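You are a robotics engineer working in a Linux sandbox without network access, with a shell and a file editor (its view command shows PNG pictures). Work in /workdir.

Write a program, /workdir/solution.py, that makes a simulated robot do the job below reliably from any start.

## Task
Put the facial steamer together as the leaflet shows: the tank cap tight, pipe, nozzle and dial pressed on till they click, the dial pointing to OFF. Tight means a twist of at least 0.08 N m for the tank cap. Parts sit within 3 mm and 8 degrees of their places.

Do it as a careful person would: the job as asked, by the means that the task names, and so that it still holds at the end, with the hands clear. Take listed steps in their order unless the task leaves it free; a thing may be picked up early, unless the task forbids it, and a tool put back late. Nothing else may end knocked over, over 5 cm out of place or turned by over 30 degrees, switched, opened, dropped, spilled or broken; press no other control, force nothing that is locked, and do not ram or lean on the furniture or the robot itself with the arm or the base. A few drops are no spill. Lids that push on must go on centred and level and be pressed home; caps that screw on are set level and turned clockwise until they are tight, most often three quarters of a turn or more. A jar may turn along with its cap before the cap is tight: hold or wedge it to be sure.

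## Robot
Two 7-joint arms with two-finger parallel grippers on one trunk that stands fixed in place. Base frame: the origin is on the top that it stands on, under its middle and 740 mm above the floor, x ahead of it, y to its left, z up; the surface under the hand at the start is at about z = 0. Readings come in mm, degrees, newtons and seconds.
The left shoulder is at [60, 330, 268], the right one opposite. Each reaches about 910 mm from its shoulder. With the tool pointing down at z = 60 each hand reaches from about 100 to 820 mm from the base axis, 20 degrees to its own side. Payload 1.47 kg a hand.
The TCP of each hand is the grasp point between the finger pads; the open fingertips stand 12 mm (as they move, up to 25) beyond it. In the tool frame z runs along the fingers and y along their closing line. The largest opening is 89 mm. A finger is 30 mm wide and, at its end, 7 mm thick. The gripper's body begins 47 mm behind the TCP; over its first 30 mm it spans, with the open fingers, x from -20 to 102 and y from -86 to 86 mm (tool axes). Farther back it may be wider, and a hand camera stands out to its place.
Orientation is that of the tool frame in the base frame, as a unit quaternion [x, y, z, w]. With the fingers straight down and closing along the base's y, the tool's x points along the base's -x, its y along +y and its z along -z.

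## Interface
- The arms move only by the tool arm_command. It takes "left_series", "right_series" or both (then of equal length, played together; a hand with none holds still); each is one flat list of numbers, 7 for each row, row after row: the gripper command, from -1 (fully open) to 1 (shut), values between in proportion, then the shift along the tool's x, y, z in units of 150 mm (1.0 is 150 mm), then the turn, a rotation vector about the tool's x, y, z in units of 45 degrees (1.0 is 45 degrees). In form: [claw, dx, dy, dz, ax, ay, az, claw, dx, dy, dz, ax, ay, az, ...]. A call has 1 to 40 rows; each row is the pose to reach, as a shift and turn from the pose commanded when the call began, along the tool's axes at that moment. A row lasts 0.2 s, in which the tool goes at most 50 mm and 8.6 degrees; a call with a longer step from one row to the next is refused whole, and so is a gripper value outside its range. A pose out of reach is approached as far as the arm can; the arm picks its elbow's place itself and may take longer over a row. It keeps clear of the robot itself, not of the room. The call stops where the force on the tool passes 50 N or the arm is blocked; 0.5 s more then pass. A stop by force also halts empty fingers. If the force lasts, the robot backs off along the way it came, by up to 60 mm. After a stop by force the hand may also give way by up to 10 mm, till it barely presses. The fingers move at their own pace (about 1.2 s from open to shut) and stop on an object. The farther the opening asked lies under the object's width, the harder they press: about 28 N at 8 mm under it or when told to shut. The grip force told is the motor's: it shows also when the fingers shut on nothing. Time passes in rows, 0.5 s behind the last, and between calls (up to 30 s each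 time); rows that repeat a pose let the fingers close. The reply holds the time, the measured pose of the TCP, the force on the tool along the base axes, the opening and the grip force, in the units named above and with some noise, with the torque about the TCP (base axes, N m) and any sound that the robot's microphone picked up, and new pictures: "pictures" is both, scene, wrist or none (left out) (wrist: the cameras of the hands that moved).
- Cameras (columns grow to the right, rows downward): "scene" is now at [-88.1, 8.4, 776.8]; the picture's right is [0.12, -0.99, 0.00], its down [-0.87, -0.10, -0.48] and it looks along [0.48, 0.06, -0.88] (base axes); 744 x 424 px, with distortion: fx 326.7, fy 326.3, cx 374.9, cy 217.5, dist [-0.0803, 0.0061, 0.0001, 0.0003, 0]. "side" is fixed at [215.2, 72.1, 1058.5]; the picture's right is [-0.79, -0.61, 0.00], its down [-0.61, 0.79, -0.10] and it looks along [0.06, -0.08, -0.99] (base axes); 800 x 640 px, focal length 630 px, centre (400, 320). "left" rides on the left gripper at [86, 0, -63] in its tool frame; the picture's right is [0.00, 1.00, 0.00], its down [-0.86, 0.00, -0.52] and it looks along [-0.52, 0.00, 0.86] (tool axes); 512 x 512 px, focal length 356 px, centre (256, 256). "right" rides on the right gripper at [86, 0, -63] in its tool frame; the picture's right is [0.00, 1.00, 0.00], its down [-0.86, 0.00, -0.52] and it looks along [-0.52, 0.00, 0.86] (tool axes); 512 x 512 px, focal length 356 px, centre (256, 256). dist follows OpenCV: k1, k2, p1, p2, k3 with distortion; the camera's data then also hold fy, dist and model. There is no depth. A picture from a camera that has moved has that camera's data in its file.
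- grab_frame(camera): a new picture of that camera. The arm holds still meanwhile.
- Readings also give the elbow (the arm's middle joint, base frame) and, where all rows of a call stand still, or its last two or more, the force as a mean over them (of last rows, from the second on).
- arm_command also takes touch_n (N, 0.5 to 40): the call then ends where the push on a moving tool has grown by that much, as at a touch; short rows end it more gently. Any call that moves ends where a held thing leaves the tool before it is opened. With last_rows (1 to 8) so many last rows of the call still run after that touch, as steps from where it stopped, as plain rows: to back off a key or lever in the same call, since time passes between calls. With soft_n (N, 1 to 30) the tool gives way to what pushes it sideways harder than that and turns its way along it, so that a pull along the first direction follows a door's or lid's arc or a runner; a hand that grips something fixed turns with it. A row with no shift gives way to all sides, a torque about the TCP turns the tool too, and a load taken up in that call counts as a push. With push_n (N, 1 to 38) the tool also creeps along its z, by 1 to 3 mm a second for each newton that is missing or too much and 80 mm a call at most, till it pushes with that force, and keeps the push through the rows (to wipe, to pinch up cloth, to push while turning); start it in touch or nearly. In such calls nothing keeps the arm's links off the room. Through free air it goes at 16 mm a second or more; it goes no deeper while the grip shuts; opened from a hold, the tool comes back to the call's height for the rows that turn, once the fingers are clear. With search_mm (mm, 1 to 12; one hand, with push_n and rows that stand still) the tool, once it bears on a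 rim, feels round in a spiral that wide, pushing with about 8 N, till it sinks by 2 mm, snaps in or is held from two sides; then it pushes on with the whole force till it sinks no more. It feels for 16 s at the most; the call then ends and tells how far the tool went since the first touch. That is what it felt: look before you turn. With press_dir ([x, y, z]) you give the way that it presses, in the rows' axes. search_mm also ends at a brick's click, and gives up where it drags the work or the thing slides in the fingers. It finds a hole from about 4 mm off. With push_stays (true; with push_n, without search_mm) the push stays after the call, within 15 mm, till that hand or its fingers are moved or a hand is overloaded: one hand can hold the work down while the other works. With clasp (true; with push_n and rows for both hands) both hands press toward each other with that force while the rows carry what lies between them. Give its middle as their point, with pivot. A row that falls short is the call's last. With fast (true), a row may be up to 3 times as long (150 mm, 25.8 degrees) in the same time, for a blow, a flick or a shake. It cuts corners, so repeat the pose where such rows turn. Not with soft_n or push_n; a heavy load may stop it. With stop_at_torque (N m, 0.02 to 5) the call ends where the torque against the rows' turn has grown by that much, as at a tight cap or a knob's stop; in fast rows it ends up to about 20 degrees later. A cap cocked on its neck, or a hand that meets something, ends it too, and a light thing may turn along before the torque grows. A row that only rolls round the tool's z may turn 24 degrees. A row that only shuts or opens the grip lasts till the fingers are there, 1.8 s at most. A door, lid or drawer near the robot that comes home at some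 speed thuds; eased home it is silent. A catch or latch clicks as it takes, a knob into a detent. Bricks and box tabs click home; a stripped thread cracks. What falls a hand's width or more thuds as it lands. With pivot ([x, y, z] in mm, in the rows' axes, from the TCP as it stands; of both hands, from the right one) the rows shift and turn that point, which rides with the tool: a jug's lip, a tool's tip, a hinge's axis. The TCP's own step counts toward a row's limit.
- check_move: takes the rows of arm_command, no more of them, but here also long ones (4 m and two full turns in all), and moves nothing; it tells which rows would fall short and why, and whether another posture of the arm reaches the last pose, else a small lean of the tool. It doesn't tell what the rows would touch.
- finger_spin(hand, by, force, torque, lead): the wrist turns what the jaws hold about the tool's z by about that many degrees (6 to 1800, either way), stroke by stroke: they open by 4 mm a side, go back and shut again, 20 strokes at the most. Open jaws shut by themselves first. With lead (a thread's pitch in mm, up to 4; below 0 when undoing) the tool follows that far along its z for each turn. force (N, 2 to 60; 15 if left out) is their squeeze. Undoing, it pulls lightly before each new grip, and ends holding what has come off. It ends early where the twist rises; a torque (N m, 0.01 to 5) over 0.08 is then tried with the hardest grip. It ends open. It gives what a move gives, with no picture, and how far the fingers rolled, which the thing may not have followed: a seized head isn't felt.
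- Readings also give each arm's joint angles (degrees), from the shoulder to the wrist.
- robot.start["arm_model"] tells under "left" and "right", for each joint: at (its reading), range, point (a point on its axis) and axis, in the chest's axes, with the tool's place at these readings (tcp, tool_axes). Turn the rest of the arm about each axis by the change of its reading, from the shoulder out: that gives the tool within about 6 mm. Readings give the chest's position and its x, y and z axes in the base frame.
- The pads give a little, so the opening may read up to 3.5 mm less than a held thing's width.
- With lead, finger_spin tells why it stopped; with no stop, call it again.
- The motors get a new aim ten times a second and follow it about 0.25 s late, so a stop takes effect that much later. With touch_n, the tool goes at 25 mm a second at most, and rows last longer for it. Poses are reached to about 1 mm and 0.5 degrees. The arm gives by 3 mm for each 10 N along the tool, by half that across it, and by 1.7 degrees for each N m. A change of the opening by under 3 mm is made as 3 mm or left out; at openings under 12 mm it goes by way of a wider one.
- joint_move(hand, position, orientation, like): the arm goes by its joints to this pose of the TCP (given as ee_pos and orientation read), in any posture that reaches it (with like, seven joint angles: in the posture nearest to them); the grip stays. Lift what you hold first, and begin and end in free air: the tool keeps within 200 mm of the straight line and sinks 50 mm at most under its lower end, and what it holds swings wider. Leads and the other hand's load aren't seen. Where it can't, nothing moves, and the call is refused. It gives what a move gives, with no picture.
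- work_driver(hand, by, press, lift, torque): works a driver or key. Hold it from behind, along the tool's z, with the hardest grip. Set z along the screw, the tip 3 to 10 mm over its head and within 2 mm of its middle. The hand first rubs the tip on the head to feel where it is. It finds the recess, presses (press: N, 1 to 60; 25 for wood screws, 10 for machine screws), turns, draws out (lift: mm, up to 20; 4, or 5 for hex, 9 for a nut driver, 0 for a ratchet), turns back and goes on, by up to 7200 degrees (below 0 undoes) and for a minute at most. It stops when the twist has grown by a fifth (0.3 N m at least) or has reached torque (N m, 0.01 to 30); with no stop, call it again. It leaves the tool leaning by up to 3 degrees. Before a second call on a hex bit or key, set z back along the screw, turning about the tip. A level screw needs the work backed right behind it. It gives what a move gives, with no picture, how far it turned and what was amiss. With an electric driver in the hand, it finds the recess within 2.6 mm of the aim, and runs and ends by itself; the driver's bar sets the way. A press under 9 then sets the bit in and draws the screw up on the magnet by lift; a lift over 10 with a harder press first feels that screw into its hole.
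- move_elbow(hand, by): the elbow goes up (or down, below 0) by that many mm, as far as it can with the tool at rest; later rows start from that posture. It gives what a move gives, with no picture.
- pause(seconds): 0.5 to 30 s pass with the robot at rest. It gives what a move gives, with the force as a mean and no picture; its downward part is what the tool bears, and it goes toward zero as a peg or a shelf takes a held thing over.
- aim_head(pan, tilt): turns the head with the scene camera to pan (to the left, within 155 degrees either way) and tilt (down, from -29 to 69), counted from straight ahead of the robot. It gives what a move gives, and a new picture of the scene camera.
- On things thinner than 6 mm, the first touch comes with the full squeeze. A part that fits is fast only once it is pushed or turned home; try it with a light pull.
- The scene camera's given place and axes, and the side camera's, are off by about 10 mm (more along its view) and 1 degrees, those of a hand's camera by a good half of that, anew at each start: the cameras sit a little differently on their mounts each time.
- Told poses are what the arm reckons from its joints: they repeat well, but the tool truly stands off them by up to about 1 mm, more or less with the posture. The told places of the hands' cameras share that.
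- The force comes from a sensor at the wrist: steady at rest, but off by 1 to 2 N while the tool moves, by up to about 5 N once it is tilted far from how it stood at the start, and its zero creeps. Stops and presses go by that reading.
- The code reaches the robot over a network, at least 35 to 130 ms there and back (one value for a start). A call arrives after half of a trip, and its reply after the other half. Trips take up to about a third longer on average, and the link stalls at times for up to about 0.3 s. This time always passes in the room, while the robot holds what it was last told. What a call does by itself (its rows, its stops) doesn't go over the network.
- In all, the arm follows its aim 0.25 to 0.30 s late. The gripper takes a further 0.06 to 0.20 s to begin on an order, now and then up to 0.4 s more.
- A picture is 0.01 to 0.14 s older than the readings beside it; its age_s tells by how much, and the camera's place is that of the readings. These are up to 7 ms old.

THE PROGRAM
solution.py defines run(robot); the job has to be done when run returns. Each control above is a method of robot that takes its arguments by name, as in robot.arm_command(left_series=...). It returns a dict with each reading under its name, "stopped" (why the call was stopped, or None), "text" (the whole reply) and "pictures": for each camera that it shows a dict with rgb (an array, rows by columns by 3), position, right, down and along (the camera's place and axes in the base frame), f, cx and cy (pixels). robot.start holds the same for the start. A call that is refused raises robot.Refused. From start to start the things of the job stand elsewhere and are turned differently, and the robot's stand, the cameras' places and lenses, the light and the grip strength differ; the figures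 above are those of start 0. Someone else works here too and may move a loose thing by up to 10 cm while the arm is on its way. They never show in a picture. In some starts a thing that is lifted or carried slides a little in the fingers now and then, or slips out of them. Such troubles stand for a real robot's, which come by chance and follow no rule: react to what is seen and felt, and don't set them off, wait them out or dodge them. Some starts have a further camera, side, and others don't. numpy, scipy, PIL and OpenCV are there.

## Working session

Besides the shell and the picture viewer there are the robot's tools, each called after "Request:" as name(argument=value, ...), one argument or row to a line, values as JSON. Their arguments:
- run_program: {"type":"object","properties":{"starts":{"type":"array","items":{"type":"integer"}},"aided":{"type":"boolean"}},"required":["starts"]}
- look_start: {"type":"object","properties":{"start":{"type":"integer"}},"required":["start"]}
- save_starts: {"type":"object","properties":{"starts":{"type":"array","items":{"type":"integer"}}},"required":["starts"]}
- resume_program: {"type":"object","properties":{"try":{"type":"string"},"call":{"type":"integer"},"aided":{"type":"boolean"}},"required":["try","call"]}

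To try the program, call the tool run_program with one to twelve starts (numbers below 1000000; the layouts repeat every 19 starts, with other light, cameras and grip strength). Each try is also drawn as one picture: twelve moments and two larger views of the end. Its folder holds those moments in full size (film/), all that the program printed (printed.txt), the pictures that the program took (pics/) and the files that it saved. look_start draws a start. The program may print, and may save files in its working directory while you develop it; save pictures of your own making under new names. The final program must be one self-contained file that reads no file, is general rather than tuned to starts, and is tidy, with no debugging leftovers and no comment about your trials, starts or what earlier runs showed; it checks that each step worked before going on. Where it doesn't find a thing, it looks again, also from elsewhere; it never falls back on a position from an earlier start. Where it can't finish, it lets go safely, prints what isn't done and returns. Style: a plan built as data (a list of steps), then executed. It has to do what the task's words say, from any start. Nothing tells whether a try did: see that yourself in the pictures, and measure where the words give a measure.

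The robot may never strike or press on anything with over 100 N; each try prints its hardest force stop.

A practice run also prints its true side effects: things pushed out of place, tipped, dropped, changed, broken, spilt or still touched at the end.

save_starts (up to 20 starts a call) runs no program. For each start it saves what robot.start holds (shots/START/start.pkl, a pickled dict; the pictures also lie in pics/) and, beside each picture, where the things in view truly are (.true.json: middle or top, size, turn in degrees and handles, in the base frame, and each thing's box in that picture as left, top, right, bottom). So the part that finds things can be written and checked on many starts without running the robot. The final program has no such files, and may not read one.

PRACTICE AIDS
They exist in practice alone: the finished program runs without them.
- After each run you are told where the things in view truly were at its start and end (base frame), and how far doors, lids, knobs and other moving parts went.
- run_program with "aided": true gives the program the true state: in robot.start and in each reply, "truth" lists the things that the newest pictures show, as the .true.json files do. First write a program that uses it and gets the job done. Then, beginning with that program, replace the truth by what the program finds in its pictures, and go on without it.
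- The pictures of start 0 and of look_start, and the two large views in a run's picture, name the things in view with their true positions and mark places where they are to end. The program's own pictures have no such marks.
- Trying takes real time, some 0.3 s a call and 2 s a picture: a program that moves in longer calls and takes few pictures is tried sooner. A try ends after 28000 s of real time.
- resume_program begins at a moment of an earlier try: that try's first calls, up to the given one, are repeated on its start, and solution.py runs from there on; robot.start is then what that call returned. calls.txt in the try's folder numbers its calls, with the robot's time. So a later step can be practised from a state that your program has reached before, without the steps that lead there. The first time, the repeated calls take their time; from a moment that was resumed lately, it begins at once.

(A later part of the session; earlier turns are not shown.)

View /workdir/dev/c.png

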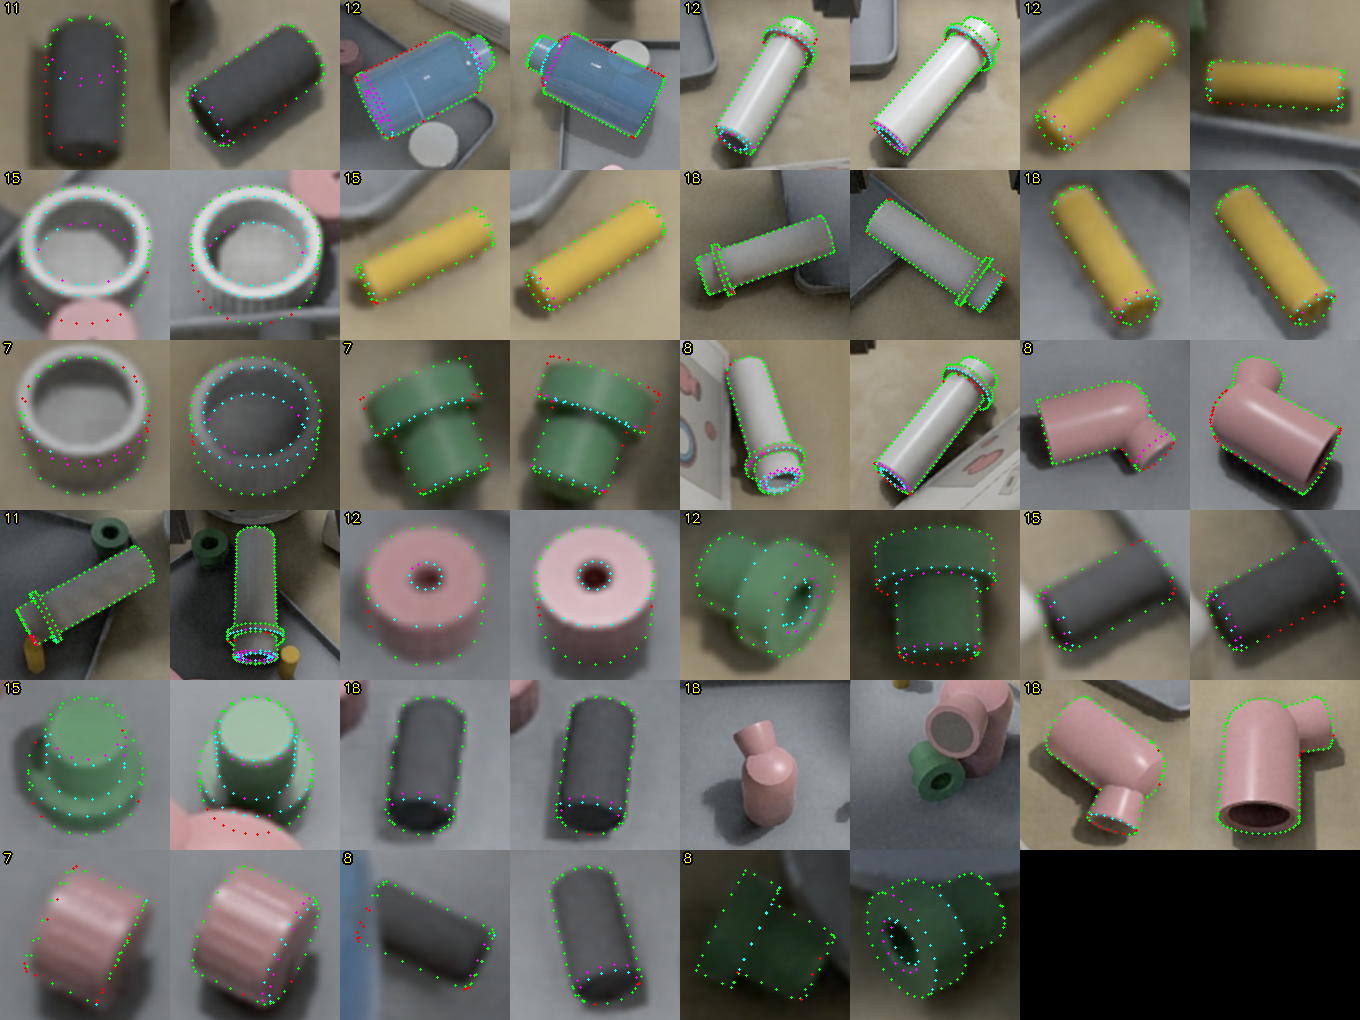

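```bash
cd /workdir && ls -la . src dev && cat src/a_geom.py src/b_things.py
```

```text
.:
total 116
drwxr-xr-x  9 agent agent  4096 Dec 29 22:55 .
drwxr-xr-x 22 root  root   4096 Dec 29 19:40 ..
drwxr-xr-x  2 agent agent  4096 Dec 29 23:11 dev
drwxr-xr-x  2 agent agent  4096 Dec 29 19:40 pics
drwxr-xr-x 45 agent agent  4096 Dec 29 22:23 runs
drwxr-xr-x 21 agent agent  4096 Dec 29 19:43 shots
-rw-r--r--  1 agent agent 73146 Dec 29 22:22 solution.py
drwxr-xr-x  2 agent agent  4096 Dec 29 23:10 src
drwxr-xr-x  2 agent agent  4096 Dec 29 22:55 src_v1
drwxr-xr-x  3 agent agent  4096 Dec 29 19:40 start0

dev:
total 264248
drwxr-xr-x 2 agent agent      4096 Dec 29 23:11 .
drwxr-xr-x 9 agent agent      4096 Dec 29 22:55 ..
-rw-r--r-- 1 agent agent    802811 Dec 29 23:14 a.png
-rw-r--r-- 1 agent agent    666464 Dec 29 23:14 b.png
-rw-r--r-- 1 agent agent       867 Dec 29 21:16 build.py
-rw-r--r-- 1 agent agent   1469188 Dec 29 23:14 c.png
-rw-r--r-- 1 agent agent       600 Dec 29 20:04 cal0.pkl
-rw-r--r-- 1 agent agent      1176 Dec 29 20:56 cal1.pkl
-rw-r--r-- 1 agent agent     28595 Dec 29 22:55 col.pkl
-rw-r--r-- 1 agent agent       669 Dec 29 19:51 crop.py
-rw-r--r-- 1 agent agent       915 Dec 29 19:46 e1.py
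-rw-r--r-- 1 agent agent      1368 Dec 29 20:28 e10.py
-rw-r--r-- 1 agent agent      1761 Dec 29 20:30 e11.py
-rw-r--r-- 1 agent agent      1991 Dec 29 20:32 e12.py
-rw-r--r-- 1 agent agent      1461 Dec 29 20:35 e13.py
-rw-r--r-- 1 agent agent      1135 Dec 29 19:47 e2.py
-rw-r--r-- 1 agent agent      1116 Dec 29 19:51 e3.py
-rw-r--r-- 1 agent agent       967 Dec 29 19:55 e4.py
-rw-r--r-- 1 agent agent      1530 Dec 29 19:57 e5.py
-rw-r--r-- 1 agent agent      1312 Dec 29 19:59 e6.py
-rw-r--r-- 1 agent agent      3697 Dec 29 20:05 e7.py
-rw-r--r-- 1 agent agent      1152 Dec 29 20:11 e8.py
-rw-r--r-- 1 agent agent      1271 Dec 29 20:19 e9.py
-rw-r--r-- 1 agent agent      3693 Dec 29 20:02 geo1.py
-rw-r--r-- 1 agent agent      2725 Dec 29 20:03 geo2.py
-rw-r--r-- 1 agent agent       860 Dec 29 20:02 geo3.py
-rw-r--r-- 1 agent agent      1723 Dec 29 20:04 geo4.py
-rw-r--r-- 1 agent agent      1838 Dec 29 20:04 geo5.py
-rw-r--r-- 1 agent agent       964 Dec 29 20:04 geo6.py
-rw-r--r-- 1 agent agent      4181 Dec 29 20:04 geo7.py
-rw-r--r-- 1 agent agent      1865 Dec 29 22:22 h_drop.py
-rw-r--r-- 1 agent agent       126 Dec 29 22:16 h_room.py
-rw-r--r-- 1 agent agent      4062 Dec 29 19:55 lib.py
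-rw-r--r-- 1 agent agent   2641365 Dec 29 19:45 m0.png
-rw-r--r-- 1 agent agent   2585615 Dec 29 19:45 m1.png
-rw-r--r-- 1 agent agent   2663191 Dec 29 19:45 m2.png
-rw-r--r-- 1 agent agent      1632 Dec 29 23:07 mkset.py
-rw-r--r-- 1 agent agent       756 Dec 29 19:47 mont.py
-rw-r--r-- 1 agent agent     16511 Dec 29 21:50 old_f_work.py
-rw-r--r-- 1 agent agent      2019 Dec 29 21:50 old_g_plan.py
-rw-r--r-- 1 agent agent      1401 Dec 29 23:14 s1.txt
-rw-r--r-- 1 agent agent      1382 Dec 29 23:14 s2.txt
-rw-r--r-- 1 agent agent 259492006 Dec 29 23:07 set.pkl
-rw-r--r-- 1 agent agent      2851 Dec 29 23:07 shape.py
-rw-r--r-- 1 agent agent      1178 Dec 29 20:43 t1.py
-rw-r--r-- 1 agent agent      1577 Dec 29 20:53 t2.py
-rw-r--r-- 1 agent agent      2739 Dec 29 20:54 t3.py
-rw-r--r-- 1 agent agent      1180 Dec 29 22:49 t4.py
-rw-r--r-- 1 agent agent       966 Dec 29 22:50 t5.py
-rw-r--r-- 1 agent agent      2129 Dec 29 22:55 t6.py
-rw-r--r-- 1 agent agent      1996 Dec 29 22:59 t7.py
-rw-r--r-- 1 agent agent       616 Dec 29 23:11 t8.py
-rw-r--r-- 1 agent agent      2100 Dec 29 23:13 t9.py
-rw-r--r-- 1 agent agent       688 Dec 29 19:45 tab.py
-rw-r--r-- 1 agent agent      2590 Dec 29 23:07 v.py
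-rw-r--r-- 1 agent agent      1389 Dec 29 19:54 vz.py
-rw-r--r-- 1 agent agent      6358 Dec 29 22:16 wrap.py

src:
total 80
drwxr-xr-x 2 agent agent  4096 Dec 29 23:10 .
drwxr-xr-x 9 agent agent  4096 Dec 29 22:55 ..
-rw-r--r-- 1 agent agent 10025 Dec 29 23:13 a_geom.py
-rw-r--r-- 1 agent agent  8761 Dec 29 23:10 b_things.py
-rw-r--r-- 1 agent agent 16106 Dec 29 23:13 c_vision.py
-rw-r--r-- 1 agent agent  9797 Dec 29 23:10 d_hand.py
-rw-r--r-- 1 agent agent  7814 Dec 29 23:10 e_bench.py
-rw-r--r-- 1 agent agent 12013 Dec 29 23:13 f_find.py
"""Puts the facial steamer together as its leaflet shows.

The hand cameras find each thing by comparing its edges with a model of it, and touch tells when a part is home.
PLAN, at the end, lists the steps.
"""

import math
from dataclasses import dataclass
from functools import cache, cached_property
from itertools import compress, product

import cv2
import numpy as np
from scipy.ndimage import map_coordinates
from scipy.optimize import least_squares
from scipy.spatial.transform import Rotation


# ----------------------------------------------------------------------------
# Poses: 4 x 4 matrices, in mm and degrees
# ----------------------------------------------------------------------------

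ORIGIN = np.eye(4)
UP = np.array([0.0, 0.0, 1.0])
LEVEL = np.array([1.0, 1.0, 0.0])


def pose(shift=(0, 0, 0), turn=(0, 0, 0)):
    """The pose with this shift and this rotation vector."""
    matrix = np.eye(4)
    matrix[:3, :3] = Rotation.from_rotvec(np.array(turn, float), degrees=True).as_matrix()
    matrix[:3, 3] = shift
    return matrix


def upright(x, y, z, yaw=0.0):
    return pose((x, y, z), (0, 0, yaw))


def spun(yaw):
    return pose(turn=(0, 0, yaw))


def tipped(angle):
    return pose(turn=(0, angle, 0))


def inverse(matrix):
    return np.linalg.inv(matrix)


def apply(matrix, points):
    return np.asarray(points, float) @ matrix[:3, :3].T + matrix[:3, 3]


def shifted(matrix, shift):
    """The pose moved along the base axes."""
    return pose(shift) @ matrix


def raised(matrix, rise):
    return shifted(matrix, UP * rise)


def turn_of(matrix):
    return Rotation.from_matrix(matrix[:3, :3]).as_rotvec(degrees=True)


def bearing(vector):
    return math.degrees(math.atan2(vector[1], vector[0]))


def heading(angle):
    return np.array([math.cos(math.radians(angle)), math.sin(math.radians(angle)), 0.0])


def wrap(angle):
    return (angle + 180.0) % 360.0 - 180.0


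def tilt_of(matrix):
    """How far the pose's z axis leans from straight up."""
    return math.degrees(math.acos(np.clip(matrix[2, 2], -1, 1)))


def span(a, b):
    """The level distance between two points."""
    return math.hypot(a[0] - b[0], a[1] - b[1])


def gap(a, b):
    """The level distance between two poses."""
    return span(a[:, 3], b[:, 3])


def alike(a, b, shift, turn=360.0):
    change = inverse(a) @ b
    return np.linalg.norm(change[:3, 3]) < shift and np.linalg.norm(turn_of(change)) < turn


def distance(points, start, end):
    """How near the points come to a line between two ends."""
    line = np.subtract(end, start)
    share = np.clip((points - start) @ line / (line @ line), 0, 1)
    return float(np.linalg.norm(points - start - share[:, None] * line, axis=1).min())


def segment(start, end, spacing):
    """Evenly spread points between two points, with the direction at each."""
    length = np.linalg.norm(end - start)
    count = max(1, round(length / spacing))
    share = (np.arange(count)[:, None] + 0.5) / count
    return start + share * (end - start), np.tile((end - start) / length, (count, 1))


def circle(radius, height, spacing):
    """Evenly spread points round a level circle, with the direction at each."""
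    angle = np.linspace(0, 2 * math.pi, max(12, round(2 * math.pi * radius / spacing)), endpoint=False)
    cos, sin = np.cos(angle), np.sin(angle)
    return np.c_[radius * cos, radius * sin, np.full(len(angle), height)], np.c_[-sin, cos, 0 * cos]


def patch(centre, reach, step):
    """A grid of spots on the table round a point."""
    side = step * np.arange(-(reach // step), reach // step + 1)
    offsets = np.stack(np.meshgrid(side, side, 0.0), axis=-1).reshape(-1, 3)
    return offsets[np.linalg.norm(offsets, axis=1) <= reach] + (*centre[:2], 0)


# ----------------------------------------------------------------------------
# Solids. A model, or a scene, is a list of solids, each with its pose.
# ----------------------------------------------------------------------------

class Turned:
    """A solid of revolution about its z axis, from a list of (radius, height) corners.

    trust tells how well its edges in a picture agree with these measures; a smooth one shows only its silhouette.
    """

    def __init__(self, corners, tint, trust=1.0, smooth=False):
        self.corners, self.tint, self.trust, self.smooth = np.array(corners, float), tint, trust, smooth

    def hit(self, eye, rays):
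        """For each ray, the depth of the first face that it meets."""
        (r0, z0), (r1, z1) = self.corners[:-1].T, self.corners[1:].T
        flat = z0 == z1
        rise = np.where(flat, 1.0, z1 - z0)
        slope = (r1 - r0) / rise
        dx, dy, dz = (rays[:, [k]] for k in range(3))
        start, growth = r0 + slope * (eye[2] - z0), slope * dz
        a = dx * dx + dy * dy - growth * growth
        b = eye[0] * dx + eye[1] * dy - start * growth
        c = eye[0] ** 2 + eye[1] ** 2 - start * start
        with np.errstate(invalid="ignore", divide="ignore"):
            root = np.sqrt(b * b - a * c)
            depth = np.full(a.shape, np.inf)
            for t in ((-b - root) / a, (-b + root) / a):
                share = (eye[2] + t * dz - z0) / rise
                depth = np.where((share >= 0) & (share <= 1) & (t > 0) & (t < depth), t, depth)
            t = (z0 - eye[2]) / dz
            radius = np.hypot(eye[0] + t * dx, eye[1] + t * dy)
            on_ring = (radius >= np.minimum(r0, r1)) & (radius <= np.maximum(r0, r1)) & (t > 0)
        return np.where(flat, np.where(on_ring, t, np.inf), depth).min(axis=1)

    def lines(self, eye, spacing):
        """Points and directions along the rims and along the flanks as seen from the eye."""
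        pieces = [circle(radius, height, spacing) for radius, height in self.corners if radius > 0]
        for (r0, z0), (r1, z1) in zip(self.corners, self.corners[1:]):
            if z0 == z1:
                continue
            cosine = (r0 + (r1 - r0) / (z1 - z0) * (eye[2] - z0)) / max(math.hypot(*eye[:2]), 1e-6)
            if abs(cosine) < 1:
                for sign in (-1, 1):
                    out = heading(bearing(eye) + sign * math.degrees(math.acos(cosine)))
                    pieces.append(segment(out * r0 + UP * z0, out * r1 + UP * z1, spacing))
        return map(np.vstack, zip(*pieces))

    def skin(self, spacing):
        """Points spread over the faces."""
        profile = [segment(a, b, spacing)[0] for a, b in zip(self.corners, self.corners[1:])]
        return np.vstack([circle(*corner, spacing)[0] for corner in np.vstack([self.corners, *profile])])


class Box:
    """A block between two opposite corners."""
    smooth = False

    def __init__(self, low, high, tint="", trust=0.0):
        self.low, self.high = np.minimum(low, high).astype(float), np.maximum(low, high).astype(float)
        self.tint, self.trust = tint, trust

    def hit(self, eye, rays):
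        with np.errstate(invalid="ignore", divide="ignore"):
            t0, t1 = (self.low - eye) / rays, (self.high - eye) / rays
        near, far = np.minimum(t0, t1).max(axis=1), np.maximum(t0, t1).min(axis=1)
        return np.where((near <= far) & (near > 0), near, np.inf)

    def lines(self, eye, spacing):
        corners = [np.where(np.array([k & 1, k & 2, k & 4]) > 0, self.high, self.low) for k in range(8)]
        pieces = [segment(corners[k], corners[k | bit], spacing)
                  for k in range(8) for bit in (1, 2, 4) if not k & bit]
        return map(np.vstack, zip(*pieces))

    def skin(self, spacing):
        axes = [np.linspace(a, b, math.ceil((b - a) / spacing) + 1) for a, b in zip(self.low, self.high)]
        points = np.stack(np.meshgrid(*axes), axis=-1).reshape(-1, 3)
        return points[((points == self.low) | (points == self.high)).any(axis=1)]

    def contains(self, points):
        return ((points > self.low) & (points < self.high)).all(axis=1)


def turned(corners, tint, place=ORIGIN, **looks):
    return [(Turned(corners, tint, **looks), place)]


def block(low, high, **looks):
    return [(Box(low, high, **looks), ORIGIN)]


def placed(model, where):
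    return [(solid, where @ place) for solid, place in model]


def skin_of(model, spacing):
    return np.vstack([apply(place, solid.skin(spacing)) for solid, place in model])


def cast(scene, eye, rays):
    """For each ray, the depth and the tint of what it meets first in the scene."""
    depth, tint = np.full(len(rays), np.inf), np.full(len(rays), "", dtype="U8")
    for solid, where in scene:
        back = inverse(where)
        found = solid.hit(apply(back, eye), rays @ back[:3, :3].T)
        nearer = found < depth
        depth[nearer], tint[nearer] = found[nearer], solid.tint
    return depth, tint


class Relief:
    """The heights of a scene, to tell how much room a hand has on its way down."""
    CELL, MARGINS, SKY = 2.0, 6, 1e5
    CORNER, CELLS = np.array([-200.0, -900.0]), np.array([500, 900])

    def __init__(self, scene):
        heights = np.zeros(self.CELLS, np.float32)
        for solid, where in scene:
            covered = self.cells(apply(where, solid.skin(10)))
            window = np.mgrid[tuple(map(slice, covered.min(axis=0) - 1, covered.max(axis=0) + 2))].reshape(2, -1)
            eye = np.r_[where[:2, 3], self.SKY]
            rays = np.c_[(self.CORNER + self.CELL * window.T - eye[:2]) / self.SKY, -np.ones(window.shape[1])]
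            np.maximum.at(heights, tuple(window), self.SKY - cast([(solid, where)], eye, rays)[0])
        self.widened = [cv2.dilate(heights, cv2.getStructuringElement(cv2.MORPH_ELLIPSE, (2 * k + 3,) * 2))
                        for k in range(self.MARGINS)]

    def cells(self, points):
        return np.clip(np.round((points[:, :2] - self.CORNER) / self.CELL), 1, self.CELLS - 2).astype(int)

    def room(self, points):
        """How far the points could stray sideways and still be above everything."""
        cells = tuple(self.cells(points).T)
        return self.CELL * sum((points[:, 2] > heights[cells] + 1).all() for heights in self.widened)


# ----------------------------------------------------------------------------
# The things of the job. Each has its origin under its middle, on its own axis.
# ----------------------------------------------------------------------------

@dataclass(frozen=True, eq=False)
class Thing:
    name: str
    model: list
    radius: float           # of the circle round its footprint
    height: float
    period: float = 0.0     # the turn after which it looks the same; 0 for a round thing
    grain: float = 1.5      # how finely a picture has to be scanned for it
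    width: float = 0.0      # between the fingers
    flank: tuple = ()       # the heights between which it is that wide
    grip: float = 0.0       # the height of the fingertips on it when it is set on
    yaws: tuple = tuple(range(0, 360, 15))  # of the hand on it
    hollow: float = 0.0     # the opening with which the fingertips press on its top
    falls: tuple = ((90, 0), (180, 0))      # tilt and roll of the ways it can rest after a fall, on its side first

    @cached_property
    def skin(self):
        return skin_of(self.model, 3.0)

    @property
    def tint(self):
        return self.model[0][0].tint

    @property
    def middle(self):
        return UP * self.height / 2

    def resting(self, tilt=0.0, roll=0.0):
        """Its pose on a floor at height zero, with its middle over the origin."""
        rest = tipped(tilt) @ pose(-self.middle, (0, 0, roll))
        return raised(rest, -apply(rest, self.skin)[:, 2].min())


def ring(outer, inner, low, high, tint, at, bevel=2.0):
    return turned([(outer, low), (outer, high), (inner + bevel, high), (inner, high - bevel), (inner, low)],
                  tint, pose(at))


def peg(radius, height, tint):
    return turned([(0, 0), (radius - 1, 0), (radius, 1), (radius, height - 1), (radius - 1, height), (0, height)], tint)


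TRAY_FLOOR = 4.0
DECK = 45.0
WELL, SOCKET, SHAFT = (-42, 22, 0), (44, 22, 0), (0, -37, 0)

TRAY = Thing("tray", block((-119, -89, 2), (119, 89, 13), tint="grey", trust=0.2), 150, 14, period=180, grain=8)
TRAY_SOLIDS = block((-120, -90, 0), (120, 90, TRAY_FLOOR)) + [wall for side in (-1, 1) for wall in (
    block((-120, side * 85, 0), (120, side * 90, 14)) + block((side * 115, -90, 0), (side * 120, 90, 14)))]
BODY = Thing("body",
             block((-85, -62.5, 0), (85, 62.5, DECK), tint="white", trust=0.1)
             + ring(31.5, 26.4, DECK, 63, "pink", WELL)
             + ring(11.5, 8.3, DECK, 53, "dark", WELL, bevel=1.5)
             + ring(21, 15.3, DECK, 62, "pink", SOCKET)
             + turned([(3, DECK), (3, 56), (0, 56)], "white", pose(SHAFT), trust=0.3),
             106, 63, period=360, grain=3)
FILTER = Thing("filter", peg(8, 30, "dark"), 8, 30, width=16, flank=(2, 28), grip=19.5, falls=((90, 0),))
TANK = Thing("tank",
             turned([(12, 0), (26, 0), (26, 76), (14, 85), (14, 96.8), (13, 98), (0, 98)], "blue"),
             26, 98, grain=2, width=52, flank=(5, 72), grip=50, falls=((90, 0),))
CAP = Thing("cap",
            turned([(0, 14), (14.5, 14), (14.5, 0), (18, 0), (18, 16), (17, 17), (0, 17)], "white"),
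            18, 17, width=36, flank=(1, 16), grip=5.5)
PIPE = Thing("pipe",
             turned([(10, 0), (15, 0), (15, 99), (14, 100), (11.5, 100), (10, 98.5), (10, 0)], "white")
             + turned([(15, 82), (20, 82), (20, 86), (15, 86)], "pink"),
             20, 100, grain=2, width=30, flank=(5, 78), grip=87, hollow=14, falls=((86.5, 0), (180, 0)))
BASKET = Thing("basket",
               turned([(0, 0), (8.8, 0), (9.8, 1), (9.8, 18.2), (14.5, 18.2), (14.5, 28), (7.6, 28), (6, 26.4), (6, 3),
                       (0, 3)], "green"),
               14.5, 28, width=29, flank=(18, 28), grip=19.5, falls=((75, 0), (180, 0)))
WICK = Thing("wick", peg(5.8, 37, "yellow"), 6, 37, width=12, flank=(2, 35), grip=26.5, falls=((90, 0),))
NOZZLE = Thing("nozzle",
               turned([(15.3, 0), (20, 0), (20, 50.3), (18.5, 56.5), (14.1, 62), (7.5, 65.5), (0, 66.5)], "pink",
                      smooth=True)
               + turned([(10.9, 0), (14.6, 34.8), (0, 34.8)], "pink", pose((0, 0, 47.5), (68, 0, 0))),
               20, 66, period=360, grain=2, width=40, flank=(2, 50), grip=25, yaws=(90, 270),
               falls=((90, 10), (90, 170)))
DIAL = Thing("dial",
             turned([(0, 11), (3.3, 11), (3.3, 0), (12, 0), (12, 16), (11, 17), (0, 17)], "pink"),
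             12, 17, width=24, flank=(1, 16), grip=3)
PARTS = [TANK, NOZZLE, PIPE, BASKET, DIAL, WICK, FILTER, CAP]  # the most telling looks first


@dataclass(frozen=True)
class Seat:
    """Where a part belongs on the body."""
    spot: tuple
    foot: float             # the height of its underside when it is home
    mouth: float            # the height at which it begins to enter
    onto: tuple = ()        # the parts that it goes on, in or over
    push: float = 8.0       # the push with which it is set on
    clicks: bool = False
    aimed: bool = False     # whether it has to point the way that the body does

    def pose(self, foot=None):
        return upright(*self.spot[:2], self.foot if foot is None else foot)


SEATS = {
    FILTER: Seat(WELL, 45, 53, push=14),
    TANK: Seat(WELL, 45, 63, (FILTER,)),
    CAP: Seat(WELL, 130, 143, (TANK,)),
    PIPE: Seat(SOCKET, 45, 62, clicks=True),
    BASKET: Seat(SOCKET, 127, 145, (PIPE,)),
    WICK: Seat(SOCKET, 130, 155, (PIPE, BASKET)),
    NOZZLE: Seat(SOCKET, 131, 145, (PIPE, BASKET, WICK), clicks=True, aimed=True),
    DIAL: Seat(SHAFT, 45, 56, clicks=True, aimed=True),
}


# ----------------------------------------------------------------------------
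# The gripper, in the tool frame, and its poses on a part, in the part's frame.
# A hand that leans by more than zero has its camera on the upper side.
# ----------------------------------------------------------------------------

FULL_OPENING = 88.8
FINGER_ROOM = 13.0          # how much wider than a part the fingers open
PAD_HALF_WIDTH, PAD_LENGTH = 15.0, 30.0
HAND_BODY = (block((-27, -52, -44), (27, 52, -80))
             + block((-38, -54, -80), (38, 54, -200))
             + block((-56, -18, -82), (-38, 18, -118))
             + block((-50, -50, -200), (50, 50, -295))
             + block((70, -24, -56), (108, 24, -100))
             + block((38, -15, -95), (100, 15, -130)))


def fingertip(opening):
    """How far the fingertips stand beyond the TCP."""
    return float(np.interp(opening, (0, 12, 24, 36, 52, 70, 89), (24.4, 25.3, 25.2, 24.6, 22.7, 18.5, 12.3)))


def fingers(opening):
    tip, inner, half = fingertip(opening), opening / 2, PAD_HALF_WIDTH
    return [box for side in (-1, 1) for box in (
        block((-half, side * inner, tip), (half, side * (inner + 7), tip - 12))
        + block((-half, side * inner, tip - 12), (half, side * (inner + 13), tip - 55))
        + block((-11, side * (inner + 5), tip - 30), (11, side * (inner + 30), tip - 55))
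        + block((-11, side * inner, tip - 55), (11, side * (0.7 * inner + 54), tip - 100)))]


@cache
def hand_skin(opening):
    return np.vstack([skin_of(fingers(opening), 4.0), skin_of(HAND_BODY, 9.0)])


def touching(height, yaw, lean, opening, aside):
    """The lower end of the fingertips at this height, and this far to the side of the part's axis."""
    side = 1 if lean >= 0 else -1
    return (spun(yaw) @ pose((side * aside, 0, height)) @ tipped(180 + lean)
            @ pose((side * PAD_HALF_WIDTH, 0, -fingertip(opening))))


def gripping(part, yaw, lean):
    """The grip with which a part is set on. The more the hand leans, the nearer its axis is to the pads' corner."""
    aside = min(PAD_HALF_WIDTH, 3 / max(abs(math.tan(math.radians(lean))), 0.01))
    return touching(part.grip, yaw, lean, part.width, aside)


def pressing(part, yaw, lean):
    """The fingertips on the middle of a part's top."""
    return touching(part.height, yaw, lean, part.hollow, 1.5 if lean else PAD_HALF_WIDTH)


def purchase(part, grip):
    """The length of a part's flank that lies between the pads; none if the part is in the hand's way."""
    tip, back = fingertip(part.width), inverse(grip)
    skin = apply(back, part.skin)
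    if any(box.contains(skin).any() for box, _ in fingers(part.width + 2) + HAND_BODY):
        return 0
    pads = Box((-PAD_HALF_WIDTH, -1, tip), (PAD_HALF_WIDTH, 1, tip - PAD_LENGTH))
    return int(pads.contains(apply(back, UP * np.arange(*part.flank)[:, None])).sum())


def off_floor(grip, opening, rest, clearance):
    """The grip, drawn back so far that the fingertips clear the floor on which the part has this rest."""
    ends = [(side * PAD_HALF_WIDTH, 0, fingertip(opening)) for side in (-1, 1)]
    return inverse(rest) @ raised(rest @ grip, max(clearance - apply(rest @ grip, ends)[:, 2].min(), 0))
```

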